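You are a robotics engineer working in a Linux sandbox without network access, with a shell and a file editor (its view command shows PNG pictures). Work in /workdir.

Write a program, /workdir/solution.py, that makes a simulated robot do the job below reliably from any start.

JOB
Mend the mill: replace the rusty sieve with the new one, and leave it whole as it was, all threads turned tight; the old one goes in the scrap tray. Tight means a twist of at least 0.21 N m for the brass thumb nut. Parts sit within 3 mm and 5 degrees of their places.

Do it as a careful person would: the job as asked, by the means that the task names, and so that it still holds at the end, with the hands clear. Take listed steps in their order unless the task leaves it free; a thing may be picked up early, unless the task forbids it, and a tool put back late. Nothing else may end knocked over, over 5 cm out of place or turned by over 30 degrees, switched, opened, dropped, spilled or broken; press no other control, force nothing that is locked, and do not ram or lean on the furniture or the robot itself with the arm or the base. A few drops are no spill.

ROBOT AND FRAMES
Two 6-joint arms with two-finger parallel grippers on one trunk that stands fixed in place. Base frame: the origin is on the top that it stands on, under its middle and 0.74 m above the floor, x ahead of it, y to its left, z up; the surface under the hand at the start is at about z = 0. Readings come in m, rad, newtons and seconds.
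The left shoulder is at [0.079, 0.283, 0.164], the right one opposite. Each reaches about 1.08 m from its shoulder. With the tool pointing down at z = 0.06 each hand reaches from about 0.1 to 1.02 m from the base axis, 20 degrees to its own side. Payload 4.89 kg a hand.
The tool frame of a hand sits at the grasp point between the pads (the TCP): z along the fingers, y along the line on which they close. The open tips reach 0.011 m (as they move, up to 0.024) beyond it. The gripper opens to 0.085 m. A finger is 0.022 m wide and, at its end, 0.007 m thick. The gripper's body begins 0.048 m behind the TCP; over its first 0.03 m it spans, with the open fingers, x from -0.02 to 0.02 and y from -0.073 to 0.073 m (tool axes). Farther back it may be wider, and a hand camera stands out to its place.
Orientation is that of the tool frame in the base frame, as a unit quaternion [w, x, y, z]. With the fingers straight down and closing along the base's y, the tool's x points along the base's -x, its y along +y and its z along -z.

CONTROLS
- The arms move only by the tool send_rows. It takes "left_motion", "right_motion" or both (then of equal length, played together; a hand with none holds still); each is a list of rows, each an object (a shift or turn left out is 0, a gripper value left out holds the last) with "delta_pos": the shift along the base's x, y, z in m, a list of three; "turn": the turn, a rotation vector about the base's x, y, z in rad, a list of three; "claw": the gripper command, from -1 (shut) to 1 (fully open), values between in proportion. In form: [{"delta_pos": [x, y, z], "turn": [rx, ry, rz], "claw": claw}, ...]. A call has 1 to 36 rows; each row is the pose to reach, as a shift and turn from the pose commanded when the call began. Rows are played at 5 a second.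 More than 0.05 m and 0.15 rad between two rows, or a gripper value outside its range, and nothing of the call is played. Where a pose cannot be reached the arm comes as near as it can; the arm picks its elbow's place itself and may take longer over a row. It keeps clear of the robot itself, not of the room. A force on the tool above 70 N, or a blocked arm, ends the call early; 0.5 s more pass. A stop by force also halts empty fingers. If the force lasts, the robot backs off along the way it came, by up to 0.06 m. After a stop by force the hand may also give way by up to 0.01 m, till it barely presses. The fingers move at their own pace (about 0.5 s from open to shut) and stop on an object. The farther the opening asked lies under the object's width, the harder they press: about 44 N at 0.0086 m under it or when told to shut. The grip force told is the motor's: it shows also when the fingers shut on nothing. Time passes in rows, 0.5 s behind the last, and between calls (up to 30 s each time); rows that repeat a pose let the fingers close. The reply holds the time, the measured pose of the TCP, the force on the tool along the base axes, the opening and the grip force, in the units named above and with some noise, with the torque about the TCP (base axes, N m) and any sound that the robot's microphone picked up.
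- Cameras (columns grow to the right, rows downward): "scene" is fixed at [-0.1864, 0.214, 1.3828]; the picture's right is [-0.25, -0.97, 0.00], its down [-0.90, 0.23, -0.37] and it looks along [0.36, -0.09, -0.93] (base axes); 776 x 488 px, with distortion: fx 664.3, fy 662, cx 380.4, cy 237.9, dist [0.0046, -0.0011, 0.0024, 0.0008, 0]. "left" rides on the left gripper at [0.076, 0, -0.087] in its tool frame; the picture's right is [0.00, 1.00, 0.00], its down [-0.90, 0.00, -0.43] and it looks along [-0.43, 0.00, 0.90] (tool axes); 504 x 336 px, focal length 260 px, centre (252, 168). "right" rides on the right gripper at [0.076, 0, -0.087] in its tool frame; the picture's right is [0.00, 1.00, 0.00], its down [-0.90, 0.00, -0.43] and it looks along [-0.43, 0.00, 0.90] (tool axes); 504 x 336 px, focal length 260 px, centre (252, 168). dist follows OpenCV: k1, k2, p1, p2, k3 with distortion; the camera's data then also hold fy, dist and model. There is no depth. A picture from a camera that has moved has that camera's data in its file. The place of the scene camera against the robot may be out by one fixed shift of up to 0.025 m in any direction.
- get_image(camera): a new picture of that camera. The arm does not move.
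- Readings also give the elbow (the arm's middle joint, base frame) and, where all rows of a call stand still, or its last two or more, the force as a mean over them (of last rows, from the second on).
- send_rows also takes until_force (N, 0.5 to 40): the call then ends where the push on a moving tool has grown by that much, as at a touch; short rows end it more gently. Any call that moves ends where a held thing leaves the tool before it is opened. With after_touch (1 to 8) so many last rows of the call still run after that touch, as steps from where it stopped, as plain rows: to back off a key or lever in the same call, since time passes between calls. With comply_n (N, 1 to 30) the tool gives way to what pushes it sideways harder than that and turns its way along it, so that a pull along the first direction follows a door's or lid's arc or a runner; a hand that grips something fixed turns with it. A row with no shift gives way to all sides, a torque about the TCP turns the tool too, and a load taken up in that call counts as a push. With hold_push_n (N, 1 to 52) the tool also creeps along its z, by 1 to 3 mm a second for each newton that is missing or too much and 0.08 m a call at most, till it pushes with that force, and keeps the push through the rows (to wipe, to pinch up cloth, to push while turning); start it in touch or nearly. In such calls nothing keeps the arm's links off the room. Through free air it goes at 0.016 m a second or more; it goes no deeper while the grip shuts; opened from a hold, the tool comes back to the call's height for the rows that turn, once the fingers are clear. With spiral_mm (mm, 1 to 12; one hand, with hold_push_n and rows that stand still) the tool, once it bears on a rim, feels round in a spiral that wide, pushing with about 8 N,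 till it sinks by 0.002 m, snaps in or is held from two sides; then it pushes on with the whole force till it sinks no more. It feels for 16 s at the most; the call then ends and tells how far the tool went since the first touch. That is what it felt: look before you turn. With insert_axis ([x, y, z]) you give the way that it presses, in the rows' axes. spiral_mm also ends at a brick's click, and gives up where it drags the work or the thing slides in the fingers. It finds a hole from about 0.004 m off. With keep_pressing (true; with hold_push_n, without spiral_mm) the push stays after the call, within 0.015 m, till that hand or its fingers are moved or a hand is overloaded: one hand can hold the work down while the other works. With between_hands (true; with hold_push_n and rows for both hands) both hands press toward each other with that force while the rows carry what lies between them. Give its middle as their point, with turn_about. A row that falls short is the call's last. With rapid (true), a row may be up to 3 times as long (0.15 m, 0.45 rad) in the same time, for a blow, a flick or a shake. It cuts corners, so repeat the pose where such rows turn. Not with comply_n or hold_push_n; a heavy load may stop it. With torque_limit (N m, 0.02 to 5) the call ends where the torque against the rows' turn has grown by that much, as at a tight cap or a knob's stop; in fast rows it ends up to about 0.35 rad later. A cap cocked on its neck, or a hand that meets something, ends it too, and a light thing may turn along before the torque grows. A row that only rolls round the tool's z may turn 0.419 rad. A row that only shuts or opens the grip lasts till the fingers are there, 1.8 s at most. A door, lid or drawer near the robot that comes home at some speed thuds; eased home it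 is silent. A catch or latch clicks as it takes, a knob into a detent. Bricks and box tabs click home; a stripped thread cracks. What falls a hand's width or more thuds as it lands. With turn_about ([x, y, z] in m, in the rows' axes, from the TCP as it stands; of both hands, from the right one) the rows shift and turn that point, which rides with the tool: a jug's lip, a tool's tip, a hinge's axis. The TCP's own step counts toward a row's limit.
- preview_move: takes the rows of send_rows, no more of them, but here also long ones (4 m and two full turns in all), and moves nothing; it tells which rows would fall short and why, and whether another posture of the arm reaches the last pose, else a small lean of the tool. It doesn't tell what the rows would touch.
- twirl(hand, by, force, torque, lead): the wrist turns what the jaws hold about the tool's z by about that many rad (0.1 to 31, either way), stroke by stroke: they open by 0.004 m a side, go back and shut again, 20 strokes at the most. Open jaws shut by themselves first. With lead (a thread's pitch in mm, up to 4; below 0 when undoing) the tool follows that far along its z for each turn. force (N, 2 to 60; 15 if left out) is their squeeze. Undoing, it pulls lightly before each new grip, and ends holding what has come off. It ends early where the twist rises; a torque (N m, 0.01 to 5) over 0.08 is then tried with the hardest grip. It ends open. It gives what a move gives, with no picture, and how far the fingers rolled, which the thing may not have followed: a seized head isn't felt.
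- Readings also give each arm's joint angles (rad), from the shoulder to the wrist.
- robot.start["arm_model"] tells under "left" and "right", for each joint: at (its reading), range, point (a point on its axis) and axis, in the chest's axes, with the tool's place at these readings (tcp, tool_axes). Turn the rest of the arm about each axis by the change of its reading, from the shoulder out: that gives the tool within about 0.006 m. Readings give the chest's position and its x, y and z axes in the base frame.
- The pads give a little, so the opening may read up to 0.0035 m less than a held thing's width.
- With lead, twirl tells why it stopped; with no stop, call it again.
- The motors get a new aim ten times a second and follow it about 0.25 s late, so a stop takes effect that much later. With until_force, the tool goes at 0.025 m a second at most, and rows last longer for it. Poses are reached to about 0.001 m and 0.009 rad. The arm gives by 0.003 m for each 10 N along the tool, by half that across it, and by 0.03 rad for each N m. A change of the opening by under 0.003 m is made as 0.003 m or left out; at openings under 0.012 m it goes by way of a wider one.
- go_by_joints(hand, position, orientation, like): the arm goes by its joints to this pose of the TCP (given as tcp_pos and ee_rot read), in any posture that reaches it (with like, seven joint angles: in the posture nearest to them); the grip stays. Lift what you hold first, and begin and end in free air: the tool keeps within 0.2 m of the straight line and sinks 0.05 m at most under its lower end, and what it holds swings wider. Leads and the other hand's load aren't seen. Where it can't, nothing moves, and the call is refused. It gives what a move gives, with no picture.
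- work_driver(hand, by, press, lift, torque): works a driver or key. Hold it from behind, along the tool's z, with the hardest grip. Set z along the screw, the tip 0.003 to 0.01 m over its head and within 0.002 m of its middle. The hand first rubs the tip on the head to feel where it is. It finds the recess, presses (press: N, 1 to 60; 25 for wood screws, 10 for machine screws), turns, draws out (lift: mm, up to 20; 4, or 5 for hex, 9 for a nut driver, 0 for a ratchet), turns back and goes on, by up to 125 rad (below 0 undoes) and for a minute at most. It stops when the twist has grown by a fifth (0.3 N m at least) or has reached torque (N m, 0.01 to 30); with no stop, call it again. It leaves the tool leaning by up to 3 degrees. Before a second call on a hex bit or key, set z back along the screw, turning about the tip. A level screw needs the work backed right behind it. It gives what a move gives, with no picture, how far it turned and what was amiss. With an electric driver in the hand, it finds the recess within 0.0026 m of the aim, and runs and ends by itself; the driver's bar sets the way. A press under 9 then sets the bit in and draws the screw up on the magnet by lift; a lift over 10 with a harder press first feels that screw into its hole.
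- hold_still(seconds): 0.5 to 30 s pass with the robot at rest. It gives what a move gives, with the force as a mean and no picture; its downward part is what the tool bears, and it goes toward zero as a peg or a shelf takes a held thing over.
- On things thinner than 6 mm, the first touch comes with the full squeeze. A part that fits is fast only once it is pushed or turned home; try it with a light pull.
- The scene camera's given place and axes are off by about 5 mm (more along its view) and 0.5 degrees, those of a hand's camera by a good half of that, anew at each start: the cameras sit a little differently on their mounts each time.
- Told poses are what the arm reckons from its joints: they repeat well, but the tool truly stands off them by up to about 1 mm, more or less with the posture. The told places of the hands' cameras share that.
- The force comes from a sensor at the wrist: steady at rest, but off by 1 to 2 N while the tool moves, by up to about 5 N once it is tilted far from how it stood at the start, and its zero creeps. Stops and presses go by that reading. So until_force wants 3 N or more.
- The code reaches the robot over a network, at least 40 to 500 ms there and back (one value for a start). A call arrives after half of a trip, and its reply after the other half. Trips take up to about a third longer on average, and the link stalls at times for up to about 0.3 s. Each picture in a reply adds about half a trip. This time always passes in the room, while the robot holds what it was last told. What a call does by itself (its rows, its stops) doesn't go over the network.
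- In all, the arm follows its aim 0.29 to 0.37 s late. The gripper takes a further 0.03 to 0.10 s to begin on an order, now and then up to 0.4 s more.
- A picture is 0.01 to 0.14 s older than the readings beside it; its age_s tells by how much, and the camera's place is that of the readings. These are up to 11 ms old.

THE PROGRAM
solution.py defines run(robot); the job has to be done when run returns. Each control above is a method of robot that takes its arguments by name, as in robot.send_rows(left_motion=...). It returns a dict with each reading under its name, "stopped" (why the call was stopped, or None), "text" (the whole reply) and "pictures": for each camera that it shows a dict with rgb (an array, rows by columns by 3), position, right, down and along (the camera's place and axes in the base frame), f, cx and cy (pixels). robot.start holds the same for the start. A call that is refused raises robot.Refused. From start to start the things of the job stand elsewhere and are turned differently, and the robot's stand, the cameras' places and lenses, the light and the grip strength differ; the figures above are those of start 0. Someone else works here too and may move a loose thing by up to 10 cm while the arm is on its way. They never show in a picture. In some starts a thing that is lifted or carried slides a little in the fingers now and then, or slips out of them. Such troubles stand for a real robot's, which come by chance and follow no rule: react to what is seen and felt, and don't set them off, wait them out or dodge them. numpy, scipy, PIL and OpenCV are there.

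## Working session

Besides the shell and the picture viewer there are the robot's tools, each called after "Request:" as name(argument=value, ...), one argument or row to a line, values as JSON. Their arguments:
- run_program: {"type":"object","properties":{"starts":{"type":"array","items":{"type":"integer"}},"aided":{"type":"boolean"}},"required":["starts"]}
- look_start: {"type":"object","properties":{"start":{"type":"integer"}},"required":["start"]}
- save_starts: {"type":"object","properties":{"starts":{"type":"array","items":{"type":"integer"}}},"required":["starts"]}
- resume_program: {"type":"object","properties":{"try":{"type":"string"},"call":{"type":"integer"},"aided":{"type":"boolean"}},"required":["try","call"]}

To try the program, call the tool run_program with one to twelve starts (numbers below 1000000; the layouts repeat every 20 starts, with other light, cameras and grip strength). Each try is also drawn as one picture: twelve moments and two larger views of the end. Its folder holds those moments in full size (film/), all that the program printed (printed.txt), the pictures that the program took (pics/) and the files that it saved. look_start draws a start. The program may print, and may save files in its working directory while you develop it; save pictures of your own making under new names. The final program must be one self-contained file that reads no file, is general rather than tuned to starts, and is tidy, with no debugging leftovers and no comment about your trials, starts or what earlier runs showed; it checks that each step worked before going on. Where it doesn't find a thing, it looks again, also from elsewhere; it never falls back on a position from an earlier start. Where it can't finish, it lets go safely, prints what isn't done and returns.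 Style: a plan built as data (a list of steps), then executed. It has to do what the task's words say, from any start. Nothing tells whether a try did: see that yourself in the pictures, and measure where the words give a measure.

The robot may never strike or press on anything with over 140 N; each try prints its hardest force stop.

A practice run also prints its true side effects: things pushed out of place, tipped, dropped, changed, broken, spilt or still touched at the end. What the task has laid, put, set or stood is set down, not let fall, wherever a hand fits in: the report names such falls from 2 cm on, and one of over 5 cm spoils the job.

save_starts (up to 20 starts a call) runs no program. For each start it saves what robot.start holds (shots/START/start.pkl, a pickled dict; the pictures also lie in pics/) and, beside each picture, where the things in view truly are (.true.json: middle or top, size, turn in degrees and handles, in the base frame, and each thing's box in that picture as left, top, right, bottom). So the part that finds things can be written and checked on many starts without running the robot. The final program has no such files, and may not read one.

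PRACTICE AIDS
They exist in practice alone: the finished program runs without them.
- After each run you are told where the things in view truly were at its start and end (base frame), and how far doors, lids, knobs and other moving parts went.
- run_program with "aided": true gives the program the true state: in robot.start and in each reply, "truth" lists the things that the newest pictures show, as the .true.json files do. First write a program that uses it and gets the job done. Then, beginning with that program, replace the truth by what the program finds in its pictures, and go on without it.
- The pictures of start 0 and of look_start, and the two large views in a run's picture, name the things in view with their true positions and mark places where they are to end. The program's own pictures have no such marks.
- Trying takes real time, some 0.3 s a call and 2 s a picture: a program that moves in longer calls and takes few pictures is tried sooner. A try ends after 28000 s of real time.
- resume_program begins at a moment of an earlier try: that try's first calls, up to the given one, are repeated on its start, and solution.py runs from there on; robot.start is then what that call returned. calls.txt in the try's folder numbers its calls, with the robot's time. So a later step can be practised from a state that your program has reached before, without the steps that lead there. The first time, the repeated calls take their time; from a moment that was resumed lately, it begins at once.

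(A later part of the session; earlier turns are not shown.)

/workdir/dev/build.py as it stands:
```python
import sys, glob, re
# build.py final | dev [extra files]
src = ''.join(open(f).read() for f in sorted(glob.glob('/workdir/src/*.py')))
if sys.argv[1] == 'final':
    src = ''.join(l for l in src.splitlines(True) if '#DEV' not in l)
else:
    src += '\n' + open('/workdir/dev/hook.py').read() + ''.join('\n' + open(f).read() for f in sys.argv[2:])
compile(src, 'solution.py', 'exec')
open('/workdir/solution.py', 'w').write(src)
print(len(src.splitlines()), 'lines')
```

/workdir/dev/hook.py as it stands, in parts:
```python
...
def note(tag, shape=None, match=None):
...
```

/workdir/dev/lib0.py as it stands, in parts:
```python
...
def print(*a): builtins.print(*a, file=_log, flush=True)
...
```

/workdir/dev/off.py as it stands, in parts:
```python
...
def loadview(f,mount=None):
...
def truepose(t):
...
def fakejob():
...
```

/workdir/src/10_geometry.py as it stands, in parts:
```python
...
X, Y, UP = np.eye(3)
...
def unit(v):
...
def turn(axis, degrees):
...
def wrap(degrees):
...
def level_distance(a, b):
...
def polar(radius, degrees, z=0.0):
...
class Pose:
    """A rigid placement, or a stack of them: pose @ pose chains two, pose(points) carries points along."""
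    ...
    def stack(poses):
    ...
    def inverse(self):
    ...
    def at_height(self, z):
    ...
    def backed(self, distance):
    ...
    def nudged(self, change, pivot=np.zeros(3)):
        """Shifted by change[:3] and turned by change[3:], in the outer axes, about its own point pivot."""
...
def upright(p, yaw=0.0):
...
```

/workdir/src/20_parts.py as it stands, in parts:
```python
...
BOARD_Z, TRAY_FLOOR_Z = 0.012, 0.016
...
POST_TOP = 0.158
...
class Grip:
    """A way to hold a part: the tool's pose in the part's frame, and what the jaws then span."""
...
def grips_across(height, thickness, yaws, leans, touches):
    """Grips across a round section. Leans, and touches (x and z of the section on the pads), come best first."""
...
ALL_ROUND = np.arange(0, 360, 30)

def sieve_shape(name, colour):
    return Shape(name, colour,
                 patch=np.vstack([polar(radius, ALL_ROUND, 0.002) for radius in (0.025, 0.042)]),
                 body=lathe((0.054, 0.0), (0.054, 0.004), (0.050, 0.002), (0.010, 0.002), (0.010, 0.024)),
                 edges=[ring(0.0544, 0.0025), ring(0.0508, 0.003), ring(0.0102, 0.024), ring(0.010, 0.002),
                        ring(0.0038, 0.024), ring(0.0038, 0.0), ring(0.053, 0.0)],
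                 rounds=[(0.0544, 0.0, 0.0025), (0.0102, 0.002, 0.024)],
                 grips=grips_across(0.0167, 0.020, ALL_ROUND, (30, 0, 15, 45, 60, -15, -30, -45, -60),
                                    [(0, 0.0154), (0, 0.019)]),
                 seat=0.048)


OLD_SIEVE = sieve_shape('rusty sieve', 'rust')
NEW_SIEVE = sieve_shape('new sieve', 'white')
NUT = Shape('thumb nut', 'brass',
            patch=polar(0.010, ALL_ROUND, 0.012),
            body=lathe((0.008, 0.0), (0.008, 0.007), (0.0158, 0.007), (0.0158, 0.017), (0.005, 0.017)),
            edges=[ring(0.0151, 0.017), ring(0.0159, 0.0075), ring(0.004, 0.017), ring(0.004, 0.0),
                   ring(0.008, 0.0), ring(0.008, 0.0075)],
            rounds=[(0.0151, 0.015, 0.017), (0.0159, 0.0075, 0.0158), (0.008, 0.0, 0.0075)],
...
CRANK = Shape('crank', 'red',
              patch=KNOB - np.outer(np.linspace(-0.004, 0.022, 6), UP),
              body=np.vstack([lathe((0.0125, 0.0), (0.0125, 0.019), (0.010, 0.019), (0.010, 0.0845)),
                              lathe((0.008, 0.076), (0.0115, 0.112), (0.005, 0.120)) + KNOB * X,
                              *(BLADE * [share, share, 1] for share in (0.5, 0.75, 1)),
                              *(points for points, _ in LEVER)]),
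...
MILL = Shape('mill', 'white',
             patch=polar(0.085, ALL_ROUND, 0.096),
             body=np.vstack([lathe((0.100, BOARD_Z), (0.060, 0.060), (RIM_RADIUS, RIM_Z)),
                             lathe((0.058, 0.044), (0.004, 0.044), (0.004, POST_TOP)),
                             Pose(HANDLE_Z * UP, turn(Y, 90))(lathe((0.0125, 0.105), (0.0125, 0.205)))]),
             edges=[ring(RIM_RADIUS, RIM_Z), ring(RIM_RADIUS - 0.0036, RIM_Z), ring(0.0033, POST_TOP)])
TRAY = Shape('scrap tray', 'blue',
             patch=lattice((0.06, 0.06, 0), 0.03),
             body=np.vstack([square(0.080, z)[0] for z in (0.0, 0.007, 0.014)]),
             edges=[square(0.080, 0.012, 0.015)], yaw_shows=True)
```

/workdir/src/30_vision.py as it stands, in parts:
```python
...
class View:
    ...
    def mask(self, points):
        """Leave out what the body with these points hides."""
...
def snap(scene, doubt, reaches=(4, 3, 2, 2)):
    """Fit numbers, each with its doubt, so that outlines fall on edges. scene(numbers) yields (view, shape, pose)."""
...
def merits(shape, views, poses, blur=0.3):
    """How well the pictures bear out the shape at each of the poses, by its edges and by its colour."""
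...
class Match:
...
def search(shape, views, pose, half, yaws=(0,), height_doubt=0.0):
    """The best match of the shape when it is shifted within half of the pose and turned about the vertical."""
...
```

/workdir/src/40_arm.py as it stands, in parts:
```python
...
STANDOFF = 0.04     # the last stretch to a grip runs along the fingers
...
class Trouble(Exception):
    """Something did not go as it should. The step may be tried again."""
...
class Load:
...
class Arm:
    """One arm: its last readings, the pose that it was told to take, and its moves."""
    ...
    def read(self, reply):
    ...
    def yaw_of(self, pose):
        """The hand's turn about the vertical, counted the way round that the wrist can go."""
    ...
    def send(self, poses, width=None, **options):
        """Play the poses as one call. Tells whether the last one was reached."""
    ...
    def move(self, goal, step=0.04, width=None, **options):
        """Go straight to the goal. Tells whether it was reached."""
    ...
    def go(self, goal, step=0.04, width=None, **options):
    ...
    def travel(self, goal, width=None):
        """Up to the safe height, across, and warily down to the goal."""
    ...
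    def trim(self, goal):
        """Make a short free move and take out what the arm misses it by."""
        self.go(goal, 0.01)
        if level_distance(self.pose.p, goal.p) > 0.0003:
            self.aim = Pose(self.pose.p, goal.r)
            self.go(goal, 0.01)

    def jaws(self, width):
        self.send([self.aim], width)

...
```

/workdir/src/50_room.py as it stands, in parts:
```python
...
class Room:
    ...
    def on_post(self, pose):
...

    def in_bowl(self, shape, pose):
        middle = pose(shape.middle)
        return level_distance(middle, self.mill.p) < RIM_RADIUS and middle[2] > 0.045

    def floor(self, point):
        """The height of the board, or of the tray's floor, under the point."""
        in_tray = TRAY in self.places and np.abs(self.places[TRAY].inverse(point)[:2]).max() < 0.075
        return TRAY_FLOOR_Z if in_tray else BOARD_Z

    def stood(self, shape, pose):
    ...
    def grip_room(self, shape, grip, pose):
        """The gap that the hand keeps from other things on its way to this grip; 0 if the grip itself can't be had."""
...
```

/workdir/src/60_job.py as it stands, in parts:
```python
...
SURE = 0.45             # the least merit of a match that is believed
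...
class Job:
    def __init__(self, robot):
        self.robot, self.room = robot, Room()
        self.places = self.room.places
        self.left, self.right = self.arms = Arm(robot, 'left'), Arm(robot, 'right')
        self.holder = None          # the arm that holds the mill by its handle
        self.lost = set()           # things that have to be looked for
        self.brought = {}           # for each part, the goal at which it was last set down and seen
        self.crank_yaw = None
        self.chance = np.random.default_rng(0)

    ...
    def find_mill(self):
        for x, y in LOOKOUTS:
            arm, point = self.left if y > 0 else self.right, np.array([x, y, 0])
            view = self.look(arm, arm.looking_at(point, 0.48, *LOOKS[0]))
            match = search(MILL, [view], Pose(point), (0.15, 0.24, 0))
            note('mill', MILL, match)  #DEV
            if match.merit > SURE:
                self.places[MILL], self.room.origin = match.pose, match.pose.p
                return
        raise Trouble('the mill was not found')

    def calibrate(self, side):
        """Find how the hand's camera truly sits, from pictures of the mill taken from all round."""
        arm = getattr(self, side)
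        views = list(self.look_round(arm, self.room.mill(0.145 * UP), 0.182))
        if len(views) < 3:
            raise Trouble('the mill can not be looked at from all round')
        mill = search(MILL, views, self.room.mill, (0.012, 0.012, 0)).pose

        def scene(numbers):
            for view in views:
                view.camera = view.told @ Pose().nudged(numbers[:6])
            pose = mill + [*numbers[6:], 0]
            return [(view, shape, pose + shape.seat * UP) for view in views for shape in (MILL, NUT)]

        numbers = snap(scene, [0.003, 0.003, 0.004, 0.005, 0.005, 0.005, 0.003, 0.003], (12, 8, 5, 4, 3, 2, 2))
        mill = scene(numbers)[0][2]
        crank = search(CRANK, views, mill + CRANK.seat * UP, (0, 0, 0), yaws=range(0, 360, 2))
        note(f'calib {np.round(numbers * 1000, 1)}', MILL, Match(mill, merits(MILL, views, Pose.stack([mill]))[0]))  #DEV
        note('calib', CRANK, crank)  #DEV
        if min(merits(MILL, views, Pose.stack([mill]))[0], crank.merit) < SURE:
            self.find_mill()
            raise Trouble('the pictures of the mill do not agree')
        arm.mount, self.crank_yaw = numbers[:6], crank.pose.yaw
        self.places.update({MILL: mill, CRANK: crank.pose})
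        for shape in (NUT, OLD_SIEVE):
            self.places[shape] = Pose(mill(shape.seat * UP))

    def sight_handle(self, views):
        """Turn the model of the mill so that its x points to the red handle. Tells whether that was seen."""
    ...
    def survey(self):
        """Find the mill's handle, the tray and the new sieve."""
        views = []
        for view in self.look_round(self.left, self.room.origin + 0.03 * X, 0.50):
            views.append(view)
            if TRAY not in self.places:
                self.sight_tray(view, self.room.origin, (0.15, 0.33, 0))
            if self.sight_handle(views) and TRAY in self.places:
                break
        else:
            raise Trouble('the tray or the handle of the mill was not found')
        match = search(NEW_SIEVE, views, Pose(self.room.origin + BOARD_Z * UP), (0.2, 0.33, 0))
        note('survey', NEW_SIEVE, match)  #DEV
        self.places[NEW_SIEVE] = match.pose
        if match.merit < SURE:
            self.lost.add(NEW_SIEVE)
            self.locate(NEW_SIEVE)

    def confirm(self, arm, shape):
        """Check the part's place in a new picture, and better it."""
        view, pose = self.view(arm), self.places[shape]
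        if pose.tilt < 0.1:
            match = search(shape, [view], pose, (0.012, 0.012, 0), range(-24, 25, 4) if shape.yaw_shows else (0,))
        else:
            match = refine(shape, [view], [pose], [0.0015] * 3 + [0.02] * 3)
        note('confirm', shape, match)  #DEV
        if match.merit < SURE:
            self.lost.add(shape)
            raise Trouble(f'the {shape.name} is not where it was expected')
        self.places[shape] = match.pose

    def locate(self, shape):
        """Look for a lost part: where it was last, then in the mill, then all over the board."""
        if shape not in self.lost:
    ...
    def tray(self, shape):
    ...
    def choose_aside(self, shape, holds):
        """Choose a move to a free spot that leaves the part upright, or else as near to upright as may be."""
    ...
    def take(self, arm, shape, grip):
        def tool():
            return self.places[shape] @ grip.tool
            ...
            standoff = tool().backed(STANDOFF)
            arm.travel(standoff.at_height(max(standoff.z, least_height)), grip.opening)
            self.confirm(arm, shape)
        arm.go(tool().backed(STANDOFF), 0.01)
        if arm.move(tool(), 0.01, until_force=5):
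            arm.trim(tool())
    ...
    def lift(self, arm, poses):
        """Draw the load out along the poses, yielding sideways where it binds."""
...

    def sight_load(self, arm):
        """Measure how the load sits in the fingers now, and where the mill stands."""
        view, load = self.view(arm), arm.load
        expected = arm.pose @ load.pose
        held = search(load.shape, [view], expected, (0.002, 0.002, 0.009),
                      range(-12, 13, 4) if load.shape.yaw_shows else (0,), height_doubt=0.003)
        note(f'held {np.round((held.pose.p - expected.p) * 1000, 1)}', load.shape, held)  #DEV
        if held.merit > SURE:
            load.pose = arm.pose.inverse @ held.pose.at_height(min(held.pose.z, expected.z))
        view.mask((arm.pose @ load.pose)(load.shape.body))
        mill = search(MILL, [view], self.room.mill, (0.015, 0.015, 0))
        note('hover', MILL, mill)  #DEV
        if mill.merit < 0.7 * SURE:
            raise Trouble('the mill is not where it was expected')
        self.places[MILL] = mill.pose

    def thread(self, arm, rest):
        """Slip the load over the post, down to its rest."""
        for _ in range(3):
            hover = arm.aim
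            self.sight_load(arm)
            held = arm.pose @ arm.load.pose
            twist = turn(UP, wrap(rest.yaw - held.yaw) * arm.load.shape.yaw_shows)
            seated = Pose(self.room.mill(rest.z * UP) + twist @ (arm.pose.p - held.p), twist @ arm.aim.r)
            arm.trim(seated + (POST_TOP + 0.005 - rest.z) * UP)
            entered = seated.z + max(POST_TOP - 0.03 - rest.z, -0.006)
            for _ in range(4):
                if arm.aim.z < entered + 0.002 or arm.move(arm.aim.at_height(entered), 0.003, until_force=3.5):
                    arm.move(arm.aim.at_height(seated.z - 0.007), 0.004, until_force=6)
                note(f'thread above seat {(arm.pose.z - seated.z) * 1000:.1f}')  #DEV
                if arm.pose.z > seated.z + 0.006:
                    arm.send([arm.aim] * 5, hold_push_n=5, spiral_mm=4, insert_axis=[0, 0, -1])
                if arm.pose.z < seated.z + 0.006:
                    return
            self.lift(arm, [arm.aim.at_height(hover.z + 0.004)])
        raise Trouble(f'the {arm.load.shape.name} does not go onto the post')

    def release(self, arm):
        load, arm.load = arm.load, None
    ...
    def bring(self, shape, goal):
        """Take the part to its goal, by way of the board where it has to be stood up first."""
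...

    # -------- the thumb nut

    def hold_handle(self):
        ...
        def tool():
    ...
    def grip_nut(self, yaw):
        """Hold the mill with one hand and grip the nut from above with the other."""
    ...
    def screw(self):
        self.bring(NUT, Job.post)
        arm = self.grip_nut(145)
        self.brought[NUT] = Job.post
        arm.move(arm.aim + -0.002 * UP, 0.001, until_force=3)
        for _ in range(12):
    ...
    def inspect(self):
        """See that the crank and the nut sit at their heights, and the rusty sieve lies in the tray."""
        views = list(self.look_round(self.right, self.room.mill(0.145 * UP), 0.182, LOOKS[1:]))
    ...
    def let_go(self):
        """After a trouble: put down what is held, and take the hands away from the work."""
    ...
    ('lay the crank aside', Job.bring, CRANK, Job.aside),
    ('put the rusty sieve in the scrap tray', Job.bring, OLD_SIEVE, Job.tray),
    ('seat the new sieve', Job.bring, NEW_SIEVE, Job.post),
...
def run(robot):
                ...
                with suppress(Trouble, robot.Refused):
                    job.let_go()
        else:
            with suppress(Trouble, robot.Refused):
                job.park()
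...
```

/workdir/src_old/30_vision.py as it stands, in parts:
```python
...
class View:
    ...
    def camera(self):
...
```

View /tmp/a.png

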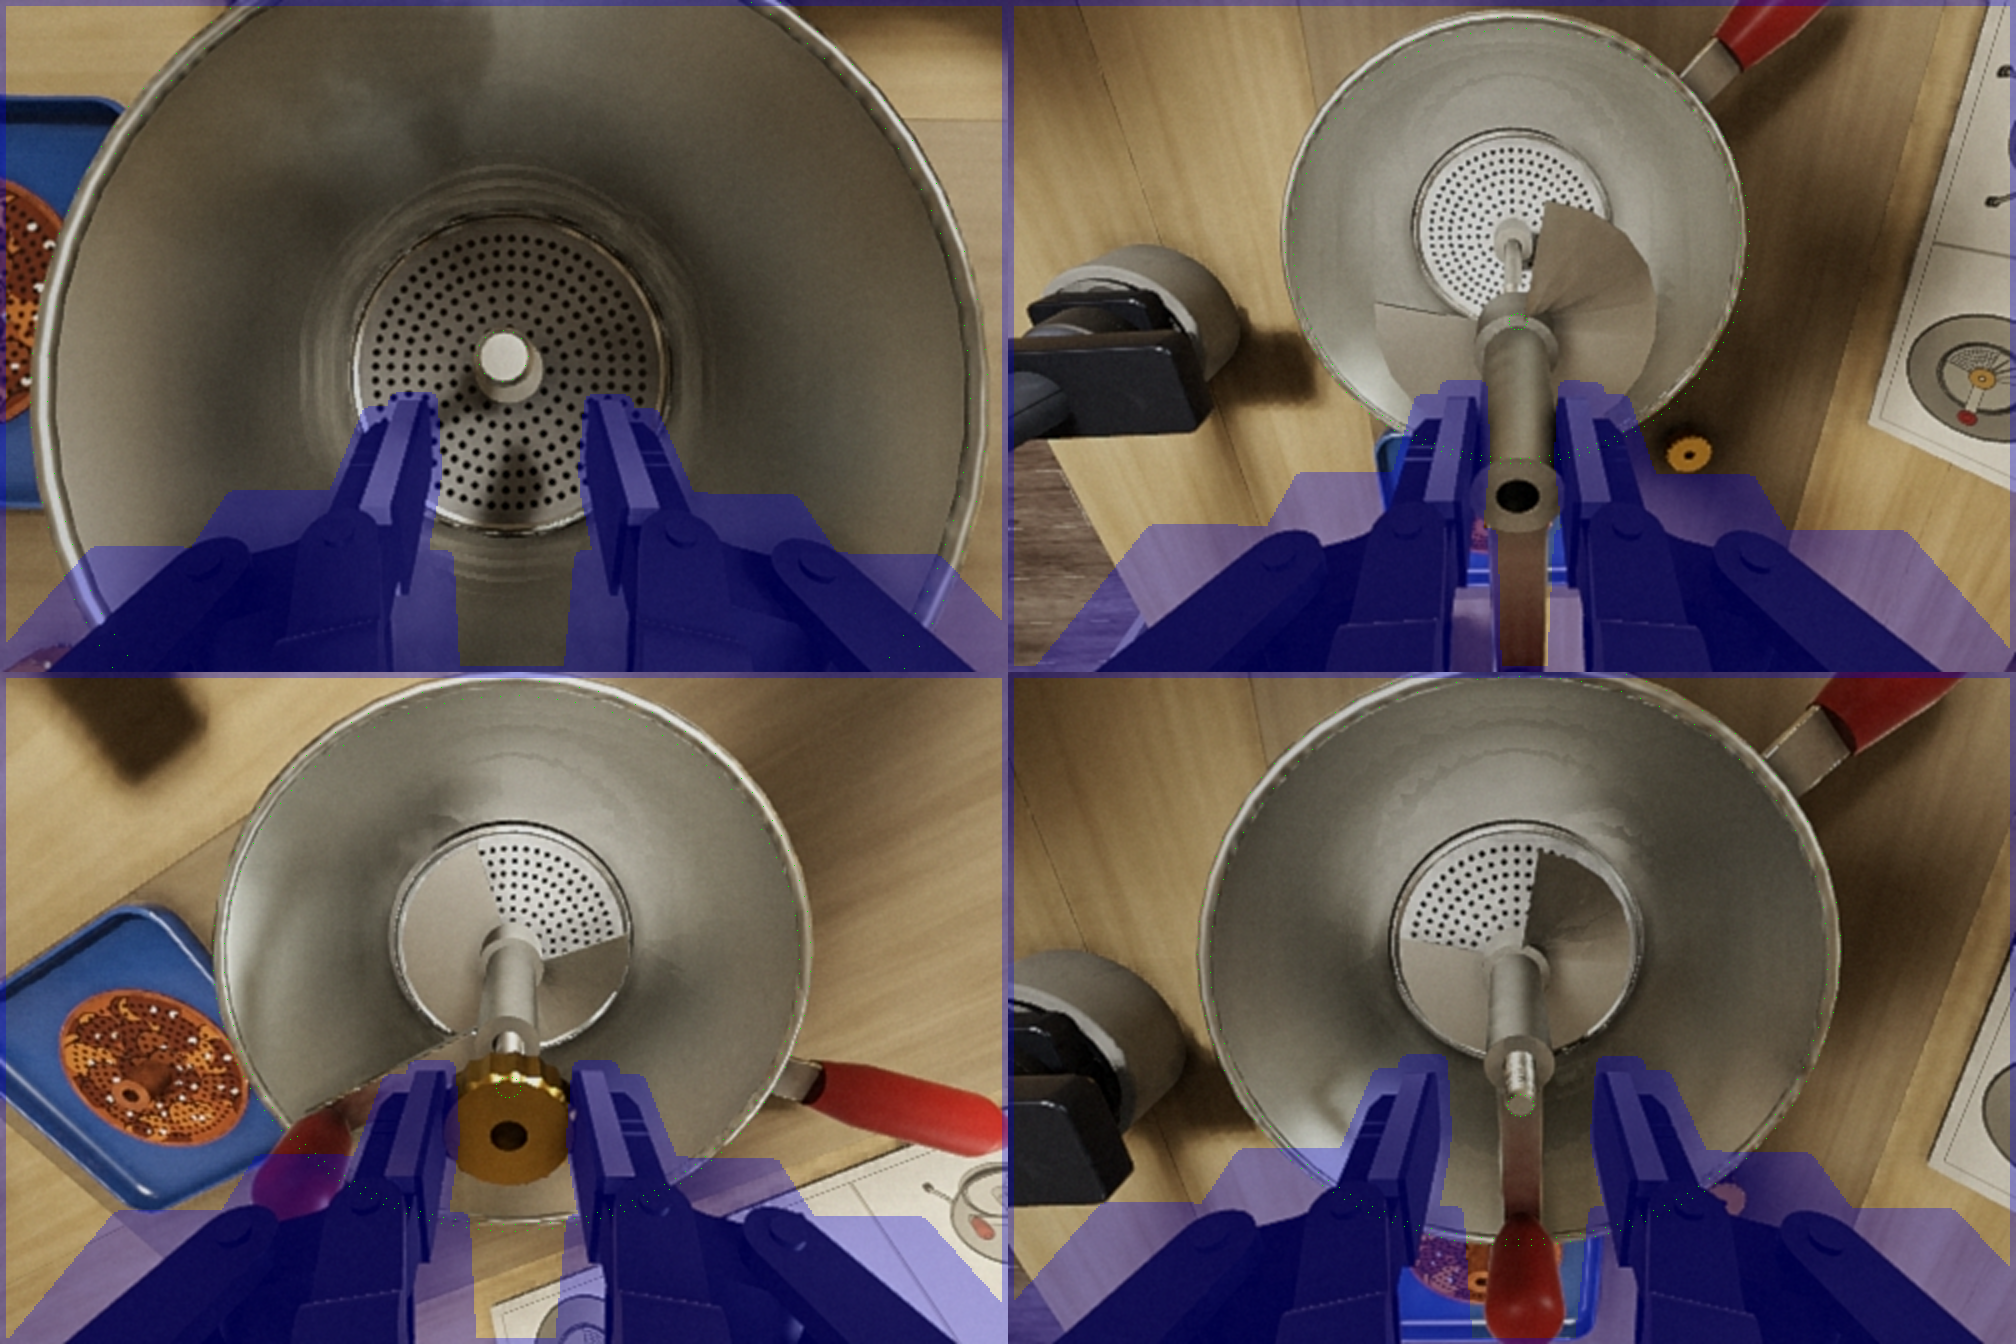

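```bash
cd /workdir && grep -E 'picture|=====' runs/017_start5/log.txt | head -16; cat > /tmp/u2.py <<'E'
exec(open('/workdir/dev/off.py').read())
def calib(views,mill,d0):
    def scene(n):
        for v in views: v.camera=v.told@Pose().nudged(n[:6]+np.r_[0,0,d0,0,0,0])
        pose=mill+[*n[6:],0]
        return [(v,s,pose+s.seat*UP) for v in views for s in (MILL,NUT)]
    n=snap(scene,[0.003,0.003,0.004,0.005,0.005,0.005,0.003,0.003],(12,8,5,4,3,2,2) if d0==0 else (5,4,3,2,2))
    m=scene(n)[0][2]
    return n+np.r_[0,0,d0,0,0,0,0,0],m,merits(MILL,views,Pose.stack([m]))[0],merits(NUT,views,Pose.stack([m+NUT.seat*UP]))[0]
for r in ['017_start5','017_start1','017_start7','017_start14']:
    for h,ks in (('r',range(2,6)),('l',range(6,10))):
        views=[loadview(f'/workdir/runs/{r}/{k:03d}_{h}.pkl',np.zeros(6)) for k in ks]
        mill=search(MILL,views,views[0].mill,(0.012,0.012,0)).pose
        T=truepose(views[0].T['vegetable mill bowl'])
        for d0 in (0,-0.009,-0.006,-0.003,0.003,0.006,0.009):
            n,m,a,b=calib(views,mill,d0)
            print(r,h,d0,n[:6]*1000,(m.p-T.p)[:2]*1000,'%.3f %.3f'%(a,b))
E
python3 /tmp/u2.py
```

```text
* ===== clear the view cpu=0
* ===== find the mill cpu=0
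#4 picture 001_r
* ===== sight in the right camera cpu=1
#7 picture 002_r
#10 picture 003_r
#13 picture 004_r
#16 picture 005_r
* ===== sight in the left camera cpu=2
#20 picture 006_l
#23 picture 007_l
#26 picture 008_l
#29 picture 009_l
* ===== find the handle, the tray and the new sieve cpu=2
#32 picture 010_l
* ===== unscrew the thumb nut cpu=5
017_start5 r 0 [-2.53 -1.04 -1.75 -2.43 -5.02 -2.45] [-0.13  0.25] 0.924 0.839
017_start5 r -0.009 [-2.47 -1.1  -1.77 -2.55 -5.25 -2.37] [-0.16  0.25] 0.926 0.837
017_start5 r -0.006 [-2.53 -1.04 -1.76 -2.41 -5.01 -2.48] [-0.13  0.25] 0.925 0.839
017_start5 r -0.003 [-0.42 -0.03 -1.23 -0.17 -5.38 -1.44] [-2.06 -0.74] 0.738 0.460
017_start5 r 0.003 [-4.58 -2.06  1.15 -7.56  9.    1.18] [-0.38  0.29] 0.749 0.839
017_start5 r 0.006 [ -2.3   -2.32   3.48 -11.68  -0.78  -1.08] [-0.68 -0.45] 0.679 0.728
017_start5 r 0.009 [-0.73 -0.59  5.77 -1.58 -3.25 -2.99] [-1.97 -0.69] 0.531 0.448
017_start5 l 0 [-0.75 -1.44  3.17  1.43 -6.03 -3.81] [-1.91 -0.28] 0.867 0.889
017_start5 l -0.009 [-2.32 -0.58  0.4   6.24  5.56  0.23] [-1.75 -0.42] 0.675 0.895
017_start5 l -0.006 [-1.15 -1.22  2.33  2.68 -3.03 -1.62] [-1.77 -0.48] 0.784 0.885
017_start5 l -0.003 [-0.74 -1.44  3.16  1.43 -6.03 -3.8 ] [-1.9  -0.28] 0.867 0.890
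017_start5 l 0.003 [-0.75 -1.44  3.18  1.44 -6.02 -3.79] [-1.91 -0.28] 0.867 0.889
017_start5 l 0.006 [-0.67 -1.39  3.21  1.61 -6.33 -3.83] [-1.94 -0.28] 0.867 0.887
017_start5 l 0.009 [ -2.04  -3.06   7.27 -11.37   3.02  -1.69] [-1.7  -0.35] 0.550 0.873
017_start1 r 0 [ 1.64  0.04 -7.15  3.51 -0.57  2.9 ] [-1.01 -0.43] 0.891 0.883
017_start1 r -0.009 [ 1.64  0.04 -7.16  3.51 -0.57  2.89] [-1.01 -0.43] 0.892 0.883
017_start1 r -0.006 [ 1.64  0.04 -7.16  3.51 -0.57  2.89] [-1.01 -0.43] 0.892 0.883
017_start1 r -0.003 [ 1.62  0.   -7.16  3.36 -0.5   3.1 ] [-1.01 -0.44] 0.892 0.887
017_start1 r 0.003 [  1.32  -2.44  -1.56 -11.81   0.14   0.73] [-1.08 -0.72] 0.627 0.872
017_start1 r 0.006 [  1.21  -2.37  -1.35 -11.     0.73   0.64] [-1.03 -0.75] 0.615 0.874
017_start1 r 0.009 [  1.64  -2.04   0.28 -10.71  -2.23  -1.85] [-1.13 -0.59] 0.534 0.861
017_start1 l 0 [-0.79 -2.29 -3.17 -4.19 -6.35 -4.56] [0.54 0.95] 0.882 0.904
017_start1 l -0.009 [-0.78 -2.28 -3.19 -4.16 -6.36 -4.57] [0.54 0.95] 0.882 0.902
017_start1 l -0.006 [-0.79 -2.28 -3.18 -4.17 -6.35 -4.57] [0.54 0.95] 0.882 0.902
017_start1 l -0.003 [-0.79 -2.28 -3.18 -4.19 -6.34 -4.55] [0.54 0.95] 0.882 0.904
017_start1 l 0.003 [-2.76 -0.98  0.46  2.82  9.01  2.14] [0.84 1.17] 0.731 0.886
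017_start1 l 0.006 [-3.62 -1.47  1.3  -2.68 12.39 -0.49] [0.92 0.74] 0.683 0.892
017_start1 l 0.009 [-1.31 -2.2   3.92 -4.75 -3.65 -1.07] [0.88 0.83] 0.607 0.890
017_start7 r 0 [ 1.58  1.26 -4.87 -0.88 -4.68 -0.28] [-0.45  0.65] 0.969 0.891
017_start7 r -0.009 [ 1.57  1.24 -4.89 -0.94 -4.66 -0.27] [-0.45  0.65] 0.970 0.887
017_start7 r -0.006 [ 1.58  1.26 -4.88 -0.87 -4.69 -0.28] [-0.45  0.65] 0.970 0.891
017_start7 r -0.003 [ 1.58  1.26 -4.87 -0.88 -4.68 -0.28] [-0.45  0.65] 0.969 0.891
017_start7 r 0.003 [  1.99  -0.79  -0.14 -13.91  -7.97  -2.71] [-0.49  0.65] 0.688 0.873
017_start7 r 0.006 [  0.68  -0.96   0.64 -14.07  -0.32   1.96] [-0.45  0.41] 0.691 0.889
017_start7 r 0.009 [  0.83  -0.83   0.85 -13.08  -1.29   2.19] [-0.4   0.39] 0.675 0.882
017_start7 l 0 [-1.76 -2.45  6.35  0.34  2.02  2.89] [0.94 0.27] 0.867 0.859
017_start7 l -0.009 [-1.55 -2.81 -0.52 -1.7   0.69  3.17] [0.67 0.28] 0.523 0.890
017_start7 l -0.006 [-1.57 -2.76 -0.51 -1.56  0.82  3.05] [0.65 0.29] 0.521 0.892
017_start7 l -0.003 [-1.78 -2.5   6.32  0.16  2.11  2.95] [0.97 0.27] 0.867 0.855
017_start7 l 0.003 [-1.77 -2.48  6.35  0.26  2.03  2.91] [0.94 0.27] 0.865 0.860
017_start7 l 0.006 [-1.76 -2.46  6.36  0.33  2.02  2.89] [0.94 0.27] 0.866 0.859
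017_start7 l 0.009 [-1.76 -2.46  6.36  0.35  2.    2.9 ] [0.94 0.27] 0.866 0.859
017_start14 r 0 [-2.12 -0.7   1.92  0.84 -4.58  1.28] [-0.53  0.26] 0.929 0.845
017_start14 r -0.009 [-3.5  -2.16 -1.11 -1.69  5.72  1.39] [-1.81 -0.08] 0.702 0.836
017_start14 r -0.006 [-2.09 -0.68  1.92  0.95 -4.73  1.27] [-0.54  0.26] 0.929 0.849
017_start14 r -0.003 [-2.12 -0.71  1.91  0.82 -4.58  1.27] [-0.53  0.26] 0.929 0.845
017_start14 r 0.003 [-2.12 -0.71  1.92  0.83 -4.57  1.27] [-0.53  0.26] 0.929 0.845
017_start14 r 0.006 [-2.08 -0.65  1.93  1.03 -4.7   1.24] [-0.54  0.27] 0.926 0.853
017_start14 r 0.009 [-4.75 -1.39  5.64 -4.5  13.12  2.04] [-0.52  0.43] 0.715 0.860
017_start14 l 0 [-2.24 -1.07 -3.41 -3.92 -5.53 -2.39] [0.48 0.28] 0.848 0.916
017_start14 l -0.009 [-2.23 -1.07 -3.42 -3.93 -5.56 -2.4 ] [0.48 0.28] 0.849 0.916
017_start14 l -0.006 [-2.24 -1.07 -3.41 -3.93 -5.55 -2.39] [0.48 0.28] 0.848 0.916
017_start14 l -0.003 [-2.24 -1.07 -3.41 -3.92 -5.54 -2.39] [0.48 0.28] 0.848 0.916
017_start14 l 0.003 [-4.64 -0.46 -0.33  1.37 10.43  4.61] [0.49 0.41] 0.680 0.908
017_start14 l 0.006 [-4.72 -0.36  0.33  0.67 11.89  3.83] [0.62 0.33] 0.660 0.893
017_start14 l 0.009 [ -2.85  -2.35   2.43 -13.72  -1.97   1.11] [0.96 0.32] 0.569 0.907
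```

```bash
cd /workdir && cat > /tmp/u3.py <<'E'
exec(open('/workdir/dev/off.py').read())
import re
for r in ['017_start5','017_start1','017_start7','017_start14']:
    L=open(f'/workdir/runs/{r}/log.txt').read().split('\n')
    for i,l in enumerate(L):
        if l.startswith('* held'):
            f=L[i-1].split()[-1]; v=loadview(f'/workdir/runs/{r}/{f}.pkl')
            shape=NEW_SIEVE if 'sieve' in l else CRANK if 'crank' in l else NUT
            tn={NEW_SIEVE:'new sieve',CRANK:'mill crank',NUT:'brass thumb nut'}[shape]
            TH=truepose(v.T[tn]); TM=truepose(v.T['vegetable mill bowl'])
            p=np.array([float(x) for x in re.search(r'p=\[(.*?)\]',l).group(1).split()])/1000
            d=np.array([float(x) for x in re.search(r'held \[(.*?)\]',l).group(1).split()])/1000
            v.mask(upright(p,TH.yaw)(shape.body))
            stack=[s for s in (NEW_SIEVE,CRANK) if s.seat<shape.seat]
            A=search(MILL,[v],v.mill,(0.015,0.015,0)).pose
            def fit(shapes,start,ray=0.0):
                def sc(n):
                    sh=np.r_[n[:2],0]+n[2]*unit(v.camera.p-start.p-0.1*UP)
                    return [(v,s,(start if s is MILL else upright(start.p+s.seat*UP,v.places[s.name].yaw))+sh) for s in shapes]
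                n=snap(sc,[0.003,0.003,ray+1e-6],(6,4,3,2,2)); return start+np.r_[n[:2],0]
            out=[A,fit([MILL]+stack,v.mill),fit([MILL]+stack,A),fit([MILL]+stack,v.mill,0.003)]+([fit(stack,v.mill),fit(stack,v.mill,0.003)] if stack else [])
            print(r[9:],f,shape.name[:5],'held err grasp',((p-d-TH.p)*1000)[:2].round(1),'refit',((p-TH.p)*1000)[:2].round(1),'| prior',((v.mill.p-TM.p)*1000)[:2].round(1),*[((o.p-TM.p)*1000)[:2].round(1) for o in out])
E
python3 /tmp/u3.py
```

```text
5 028_l new s held err grasp [-1.3 -0.9] refit [-1.4 -1.1] | prior [-1.9 -1.3] [-2.  -0.6] [-2.  -0.6] [-2.  -0.6] [-2.  -0.6]
5 033_l crank held err grasp [-1.2 -0.4] refit [-1.1 -1.8] | prior [-2.  -0.6] [-2.5 -0.1] [-2.3 -0.3] [-2.3 -0.3] [-2.3 -0.2] [-2.1 -0.2] [-2.1 -0.4]
5 038_l thumb held err grasp [-0.8 -0.9] refit [ 0.  -1.3] | prior [-2.5 -0.1] [ 0.2 -2.3] [-1.9 -0.7] [-1.9 -0.7] [-1.7 -1.1] [-2.2 -0.9] [-1.9 -0.7]
1 028_l new s held err grasp [0.  1.5] refit [0.4 1.4] | prior [1.5 2. ] [0.3 1.7] [0.3 1.7] [0.3 1.7] [0.3 1.7]
1 033_r crank held err grasp [-0.4 -0.7] refit [-0.9  0.4] | prior [0.3 1.7] [-1.3 -0.1] [-1.2 -0.1] [-1.3 -0.1] [-1.3  0. ] [-0.9  0.9] [-0.9  1. ]
1 038_r thumb held err grasp [-0.2 -0.4] refit [ 1.3 -0.3] | prior [-1.3 -0.1] [-0.7 -0. ] [-1.  0.] [-1.  0.] [-1.  -0.1] [-1.1 -0.2] [-1.1 -0.6]
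7 028_l new s held err grasp [0.8 0.3] refit [1.  0.5] | prior [1.9 0.3] [1.4 0.4] [1.4 0.4] [1.4 0.4] [1.4 0.4]
7 033_r crank held err grasp [-0.7 -0.6] refit [-0.5 -0.3] | prior [1.4 0.4] [-0.6  0.5] [-0.5  0.5] [-0.6  0.5] [-0.5  0.5] [1.4 0.4] [1.4 0.4]
7 038_r thumb held err grasp [-0.6  0.3] refit [0.3 0.6] | prior [-0.6  0.5] [-0.5  0.7] [-0.4  0.7] [-0.4  0.7] [-0.4  0.7] [-0.3  0.7] [-0.2  0.3]
14 039_l new s held err grasp [-0.2 -0.2] refit [0.9 0.3] | prior [ 1.5 -0.7] [0.3 0.2] [0.3 0.2] [0.3 0.2] [0.4 0.2]
14 054_r crank held err grasp [-1.3 -0.7] refit [-1.4  0.7] | prior [0.3 0.2] [-0.6 -0.2] [-0.6 -0.2] [-0.6 -0.2] [-0.6 -0.3] [0.3 0.2] [0.3 0.2]
14 059_r thumb held err grasp [-0.4 -0.1] refit [0.4 0.4] | prior [-0.6 -0.2] [-0.2 -0. ] [-0.4  0.1] [-0.4  0.1] [-0.3  0.1] [-0.6  0.4] [-0.5  0. ]
```

```bash
cd /workdir && cp -r src src_v017 && python3 - <<'E'
import re
def sub(f, a, b, n=1):
    s = open(f).read(); assert s.count(a) >= 1, (f, a[:60]); open(f, 'w').write(s.replace(a, b) if n == 0 else s.replace(a, b, n))
A, R, J, P = 'src/40_arm.py', 'src/50_room.py', 'src/60_job.py', 'src/20_parts.py'
sub(A, '''        """Make a short free move and take out what the arm misses it by."""
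        self.go(goal, 0.01)
        if level_distance(self.pose.p, goal.p) > 0.0003:
''', '''        """Take out what the arm misses the goal by."""
        if level_distance(self.pose.p, goal.p) > 0.0005:
''')
sub(A, '''    def jaws(self, width):''', '''    def sink(self, z):
        """Lower the load along the post till the TCP is at z, feeling round for the hole where it bears on a rim."""
        for attempt in range(9):
            before = self.pose.z
            self.move(self.aim.at_height(z - 0.007), 0.003, until_force=6 if attempt else 3.5)
            note(f'sink above seat {(self.pose.z - z) * 1000:.1f}')  #DEV
            if self.pose.z < z + 0.0045:
                return True
            if self.pose.z > before - 0.001:
                self.send([self.aim] * 5, hold_push_n=5, spiral_mm=4, insert_axis=[0, 0, -1])
                if self.pose.z > before - 0.003:
                    break
        return False

    def jaws(self, width):''')
sub(R, '''    def in_bowl(self''', '''    def assembly(self):
        return [shape for shape, pose in self.places.items() if shape is MILL or self.on_post(pose)]

    def shift_mill(self, point):
        """Put the mill, with all that is on its post, on the vertical through the point."""
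        shift = (point - self.mill.p) * (1, 1, 0)
        for shape in self.assembly():
            self.places[shape] += shift

    def in_bowl(self''')
sub(R, '''    def floor(self, point):
        """The height of the board, or of the tray's floor, under the point."""
        in_tray = TRAY in self.places and np.abs(self.places[TRAY].inverse(point)[:2]).max() < 0.075
        return TRAY_FLOOR_Z if in_tray else BOARD_Z
''', '''    def in_tray(self, points):
        return np.abs(self.places[TRAY].inverse(points)[..., :2]).max() < 0.075

    def floor(self, point):
        """The height of the board, or of the tray's floor, under the point."""
        return TRAY_FLOOR_Z if self.in_tray(point) else BOARD_Z
''')
sub(J, '''            if match.merit > SURE:
                self.places[MILL], self.room.origin = match.pose, match.pose.p
                return
''', '''            if match.merit < SURE:
                continue
            if MILL not in self.places:
                self.places[MILL], self.room.origin = match.pose, match.pose.p
            elif level_distance(match.pose.p, self.room.mill.p) > 0.008:
                self.room.shift_mill(match.pose.p)
                self.sight_handle([view])
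            return
''')
sub(J, '''            self.find_mill()
            raise Trouble('the pictures of the mill do not agree')''', '''            raise Trouble('the pictures of the mill do not agree')''')
sub(J, '''            raise Trouble(f'the {shape.name} is not where it was expected')
        self.places[shape] = match.pose
''', '''            raise Trouble(f'the {shape.name} is not where it was expected')
        if self.room.on_post(pose):
            self.room.shift_mill(match.pose.p)
        self.places[shape] = match.pose
''')
sub(J, '''            arm.travel(standoff.at_height(max(standoff.z, least_height)), grip.opening)
            self.confirm(arm, shape)
        arm.go(tool().backed(STANDOFF), 0.01)
''', '''            arm.travel(standoff.at_height(max(standoff.z, least_height)), grip.opening)
            self.confirm(arm, shape)
        arm.trim(tool().backed(STANDOFF))
''')
s = open(J).read()
a, b = s.index('    def sight_load'), s.index('    def release')
s = s[:a] + '''    def sight_load(self, arm):
        """See whether the load has slid in the fingers, and where the mill stands."""
        view, load = self.view(arm), arm.load
        expected = arm.pose @ load.pose
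        held = search(load.shape, [view], expected, (0.002, 0.002, 0.009),
                      range(-12, 13, 4) if load.shape.yaw_shows else (0,), height_doubt=0.003)
        note(f'held {np.round((held.pose.p - expected.p) * 1000, 1)}', load.shape, held)  #DEV
        if held.merit > SURE and np.linalg.norm(held.pose(load.shape.middle) - expected(load.shape.middle)) > 0.003:
            load.pose = arm.pose.inverse @ held.pose
        view.mask((arm.pose @ load.pose)(load.shape.body))
        mill = search(MILL, [view], self.room.mill, (0.015, 0.015, 0))
        if mill.merit < 0.7 * SURE:
            raise Trouble('the mill is not where it was expected')
        self.room.shift_mill(mill.pose.p)
        shapes = [shape for shape in self.room.assembly() if shape is not load.shape]
        shift = snap(lambda numbers: [(view, shape, self.places[shape] + [*numbers, 0]) for shape in shapes],
                     [0.003, 0.003], (6, 4, 3, 2, 2))
        self.room.shift_mill(self.room.mill.p + [*shift, 0])
        note('hover', MILL, Match(self.room.mill, mill.merit))  #DEV

    def thread(self, arm, rest):
        """Slip the load over the post, down to its rest."""
        for _ in range(3):
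            hover = arm.aim
            self.sight_load(arm)
            held = arm.pose @ arm.load.pose
            twist = turn(UP, wrap(rest.yaw - held.yaw) * arm.load.shape.yaw_shows)
            seated = Pose(self.room.mill(rest.z * UP) + twist @ (arm.pose.p - held.p), twist @ arm.aim.r)
            above = seated + (POST_TOP + 0.005 - rest.z) * UP
            arm.go(above, 0.01)
            arm.trim(above)
            if arm.sink(seated.z):
                return
            self.lift(arm, [arm.aim.at_height(hover.z + 0.004)])
        raise Trouble(f'the {arm.load.shape.name} does not go onto the post')

''' + s[b:]
open(J, 'w').write(s)
sub(J, '''        self.bring(NUT, Job.post)
        arm = self.grip_nut(145)
        self.brought[NUT] = Job.post
''', '''        if not self.nut_engaged:
            self.bring(NUT, Job.post)
        arm = self.grip_nut(145)
        self.nut_engaged = True
''')
sub(J, '''        self.crank_yaw = None
''', '''        self.nut_engaged = False    # whether the nut has been started on its thread again
        self.crank_yaw = None
''')
sub(J, '''        """See that the crank and the nut sit at their heights, and the rusty sieve lies in the tray."""''', '''        """See that the crank and the nut sit at their heights."""''')
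sub(J, '''    # -------- the thumb nut
''', '''    def scrap(self, shape):
        """Bring the part to the scrap tray, and see that it lies inside."""
        self.bring(shape, Job.tray)
        self.tray(shape)
        if not self.room.in_tray(self.places[shape](shape.body)):
            del self.brought[shape]
            raise Trouble(f'the {shape.name} does not lie inside the tray')

    # -------- the thumb nut
''')
sub(J, "Job.bring, OLD_SIEVE, Job.tray)", "Job.scrap, OLD_SIEVE)")
sub(J, '''                    job.let_go()
''', '''                    job.let_go()
                    job.find_mill()
''')
# rim grips for the sieves
sub(P, '''def sieve_shape(name, colour):''', '''# Pinches on the rim of a sieve, for when its hub can't be reached.
RIM_GRIPS = [Grip(upright((0, 0, 0.0015), yaw) @ Pose(0.058 * X, turn(Y, -90) @ turn(UP, roll)), 0.003, 3.0)
             for yaw in range(0, 360, 15) for roll in (-90, 90)]


def sieve_shape(name, colour):''')
sub(P, '''                 grips=grips_across(0.0167, 0.020, ALL_ROUND, (30, 0, 15, 45, 60, -15, -30, -45, -60),
                                    [(0, 0.0154), (0, 0.019)]),
                 seat=0.048)''', '''                 grips=RIM_GRIPS + grips_across(0.0167, 0.020, ALL_ROUND, (30, 0, 15, 45, 60, -15, -30, -45, -60),
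                                                [(0, 0.0154), (0, 0.019)]),
                 seat=0.048, rest_tilts=(0, 25))''')
E
cat > dev/drop.py <<'E'
# ---- dev: deliberate drops
import hashlib as _h
_D = {'rng': None, 'plan': None, 'n': -1, 'r': None}
_carry, _send = Job.carry, Arm.send
def _dcarry(self, arm, rest):
    if _D['rng'] is None:
        _D['rng'] = np.random.default_rng(int(_h.md5(self.robot.start['pictures']['scene']['rgb'].tobytes()).hexdigest()[:8], 16))
        _D['plan'] = DROP_PLAN(_D['rng']); note(f"DROP plan {_D['plan']}")
    key = (arm.load.shape.name, 'on' if self.room.on_post(rest) else 'off')
    _D['r'] = _D['plan'].pop(key, None); _D['key'] = key; _D['mill'] = self.room.mill.p
    try: _carry(self, arm, rest)
    finally: _D['r'] = None
def _dsend(self, poses, width=None, **options):
    if _D['r'] is not None and self.load:
        d = lambda P: level_distance((P @ self.load.pose).p, _D['mill']) - _D['r']
        for i, P in enumerate(poses):
            prev = poses[i - 1] if i else self.aim
            if d(P) * d(prev) < 0:
                s = d(prev) / (d(prev) - d(P)); r, _D['r'] = _D['r'], None
                _send(self, poses[:i] + [Pose(prev.p + s * (P.p - prev.p), P.r)] * 2, width, **options)
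                note(f"DROP {_D['key']} at r={r:.3f}")
                _send(self, [self.aim], self.load.grip.thickness + 0.008)
    return _send(self, poses, width, **options)
Job.carry, Arm.send = _dcarry, _dsend
def DROP_PLAN(rng):
    plan = {}
    for names in (['thumb nut'], ['crank'], ['rusty sieve', 'new sieve']):
        if rng.random() < 0.67:
            name = names[rng.integers(len(names))]
            way = {'rusty sieve': 'off', 'new sieve': 'on'}.get(name) or ['on', 'off'][rng.integers(2)]
            plan[name, way] = round(rng.uniform(0.01, 0.15), 3)
    return plan
E
python3 dev/build.py dev dev/drop.py; nproc; cat /tmp/t9.py | head -60
```

```text
1440 lines
2
import sys; sys.path.insert(0,'dev')
from off import *
ims=[]
for R in RUNS[:14:2]:
    f=glob.glob(R+'/*overview_r.pkl')[0]; v=loadview(f); t=time.time()
    m=search(MILL,[v],Pose((0.3,0,0)),(0.15,0.24,0)); t1=time.time()
    v=cview(glob.glob(R+'/*overview_l.pkl')[0])
    r=search(TRAY,[v],Pose([*m.pose.p[:2],.016]),(0.15,0.33,0),yaws=range(0,90,15)); tr=search(TRAY,[v],r.pose,(0.012,0.012,0),yaws=range(-12,13,3)); t2=time.time()
    s=search(NEW_SIEVE,[v],Pose([*m.pose.p[:2],.012]),(0.2,0.33,0)); t3=time.time()
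    print(R[-7:],'mill',(m.pose.p-truepose(v.T['vegetable mill bowl']).p)*1000,round(m.merit,2),'tray',(tr.pose.p-truepose(v.T['scrap']).p)*1000,round(tr.pose.yaw,1),v.T['scrap']['yaw'],round(tr.merit,2),'sieve',(s.pose.p-truepose(v.T['new sieve']).p)*1000,round(s.merit,2),np.diff([t,t1,t2,t3]))
    ims.append(draw(v,[(MILL,v.mill),(TRAY,tr.pose),(NEW_SIEVE,s.pose)],2))
sheet('v/m1.png',ims[:2],2)
j=fakejob()
def show(tag,shape,c,t):
    arm,g,rest=c; P=j.places[shape]; a,b=P@g.tool,rest@g.tool
    w=j.room.way(arm,Load(shape,g,g.tool.inverse),a,rest)
    print(tag,arm.side,f'take {arm.yaw_of(a):.0f}/{180-a.tilt:.0f}',a.p*1000,f'leave {arm.yaw_of(b):.0f}/{180-b.tilt:.0f}',(rest.p-j.room.origin)*1000,round(rest.yaw),round(rest.tilt),'room',round(j.room.grip_room(shape,g,P),4),round(j.room.grip_room(shape,g,rest),4),'way',[q.p*1000 for q in w[0]],w[1].p*1000,f'{time.time()-t:.1f}s'); j.places[shape]=rest
from itertools import product
H=lambda s:list(product(j.arms,s.grips))
t=time.time(); show('nut',NUT,j.choose_aside(NUT,H(NUT)),t)
t=time.time(); show('crank',CRANK,j.choose_aside(CRANK,H(CRANK)),t)
t=time.time(); rs=[upright(j.places[TRAY].p,y) for y in ALL_ROUND]; show('old',OLD_SIEVE,j.choose(OLD_SIEVE,lambda g:rs,H(OLD_SIEVE)),t)
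for d in (0.195,0.125):
  j.places[NEW_SIEVE]=Pose(j.room.origin+polar(d,103,0.012))
  t=time.time(); rs=j.post(NEW_SIEVE); show('new',NEW_SIEVE,j.choose(NEW_SIEVE,lambda g:rs,H(NEW_SIEVE)),t)
for s in (CRANK,NUT):
    t=time.time(); rs=j.post(s); show(s.name,s,j.choose(s,lambda g:rs,H(s)),t)
```

```bash
cd /workdir && python3 - <<'E'
f='src/20_parts.py'; s=open(f).read()
a=s.index('RIM_GRIPS = ['); b=s.index('def sieve_shape')
s=s[:a]+'''RIM_GRIPS = [Grip(upright(0.002 * UP, yaw) @ Pose(0.062 * X, turn(Y, -90) @ turn(UP, roll)), 0.004, 3.0)
             for yaw in range(0, 360, 15) for roll in (-90, 90)]


'''+s[b:]
open(f,'w').write(s)
E
cat > /tmp/u4.py <<'E'
exec(open('/workdir/dev/off.py').read())
H=lambda j,s:list(product(j.arms,s.grips))
def show(j,tag,shape):
    t=time.time()
    try: arm,g,rest=j.choose_aside(shape,H(j,shape))
    except Trouble as e: print(tag,'FAIL',f'{time.time()-t:.1f}s'); return
    P=j.places[shape]; a,b=P@g.tool,rest@g.tool
    w=j.room.way(arm,Load(shape,g,g.tool.inverse),a,rest)
    print(tag,arm.side,f'thick {g.thickness} take {arm.yaw_of(a):.0f}/{180-a.tilt:.0f}',f'leave {arm.yaw_of(b):.0f}/{180-b.tilt:.0f}',(rest.p-j.room.origin)*1000,round(rest.tilt),'room',round(j.room.grip_room(shape,g,P),4),round(j.room.grip_room(shape,g,rest),4),'exits',len(w[0]),f'{time.time()-t:.1f}s')
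def lying(shape,p,yaw,tilt,spin=0):
    T=Pose(r=turn(UP,yaw)@turn(Y,tilt)@turn(UP,spin)); return T+np.r_[p[:2]-T(shape.middle)[:2],BOARD_Z-T(shape.body)[:,2].min()]
if __name__=='__main__':
  rng=np.random.default_rng(0)
  for k in range(6):
    j=fakejob(); o=j.room.origin
    j.places[CRANK]=upright(o+[0.14,-0.25,0.012],-90); j.places[NUT]=Pose(o+[0.12,-0.12,0.012]); j.places[OLD_SIEVE]=Pose(j.places[TRAY].p)
    j.places[NEW_SIEVE]=lying(NEW_SIEVE,o+polar(rng.uniform(0.15,0.2),rng.uniform(90,120)),rng.uniform(0,360),152)
    show(j,'upside-down sieve',NEW_SIEVE)
E
python3 /tmp/u4.py; python3 dev/build.py dev dev/drop.py
```

```text
upside-down sieve left thick 0.004 take -57/66 leave -60/65 [ 40.   220.    34.82] 25 room 0.03 0.0156 exits 1 0.2s
upside-down sieve FAIL 0.2s
upside-down sieve left thick 0.004 take -74/62 leave -30/65 [ 40.   220.    34.82] 25 room 0.03 0.03 exits 1 0.2s
upside-down sieve left thick 0.004 take -80/63 leave -75/65 [ 40.   220.    34.79] 25 room 0.0052 0.03 exits 1 0.2s
upside-down sieve FAIL 0.2s
upside-down sieve left thick 0.004 take -75/62 leave -30/65 [ 40.   220.    34.82] 25 room 0.03 0.03 exits 1 0.8s
1440 lines
```

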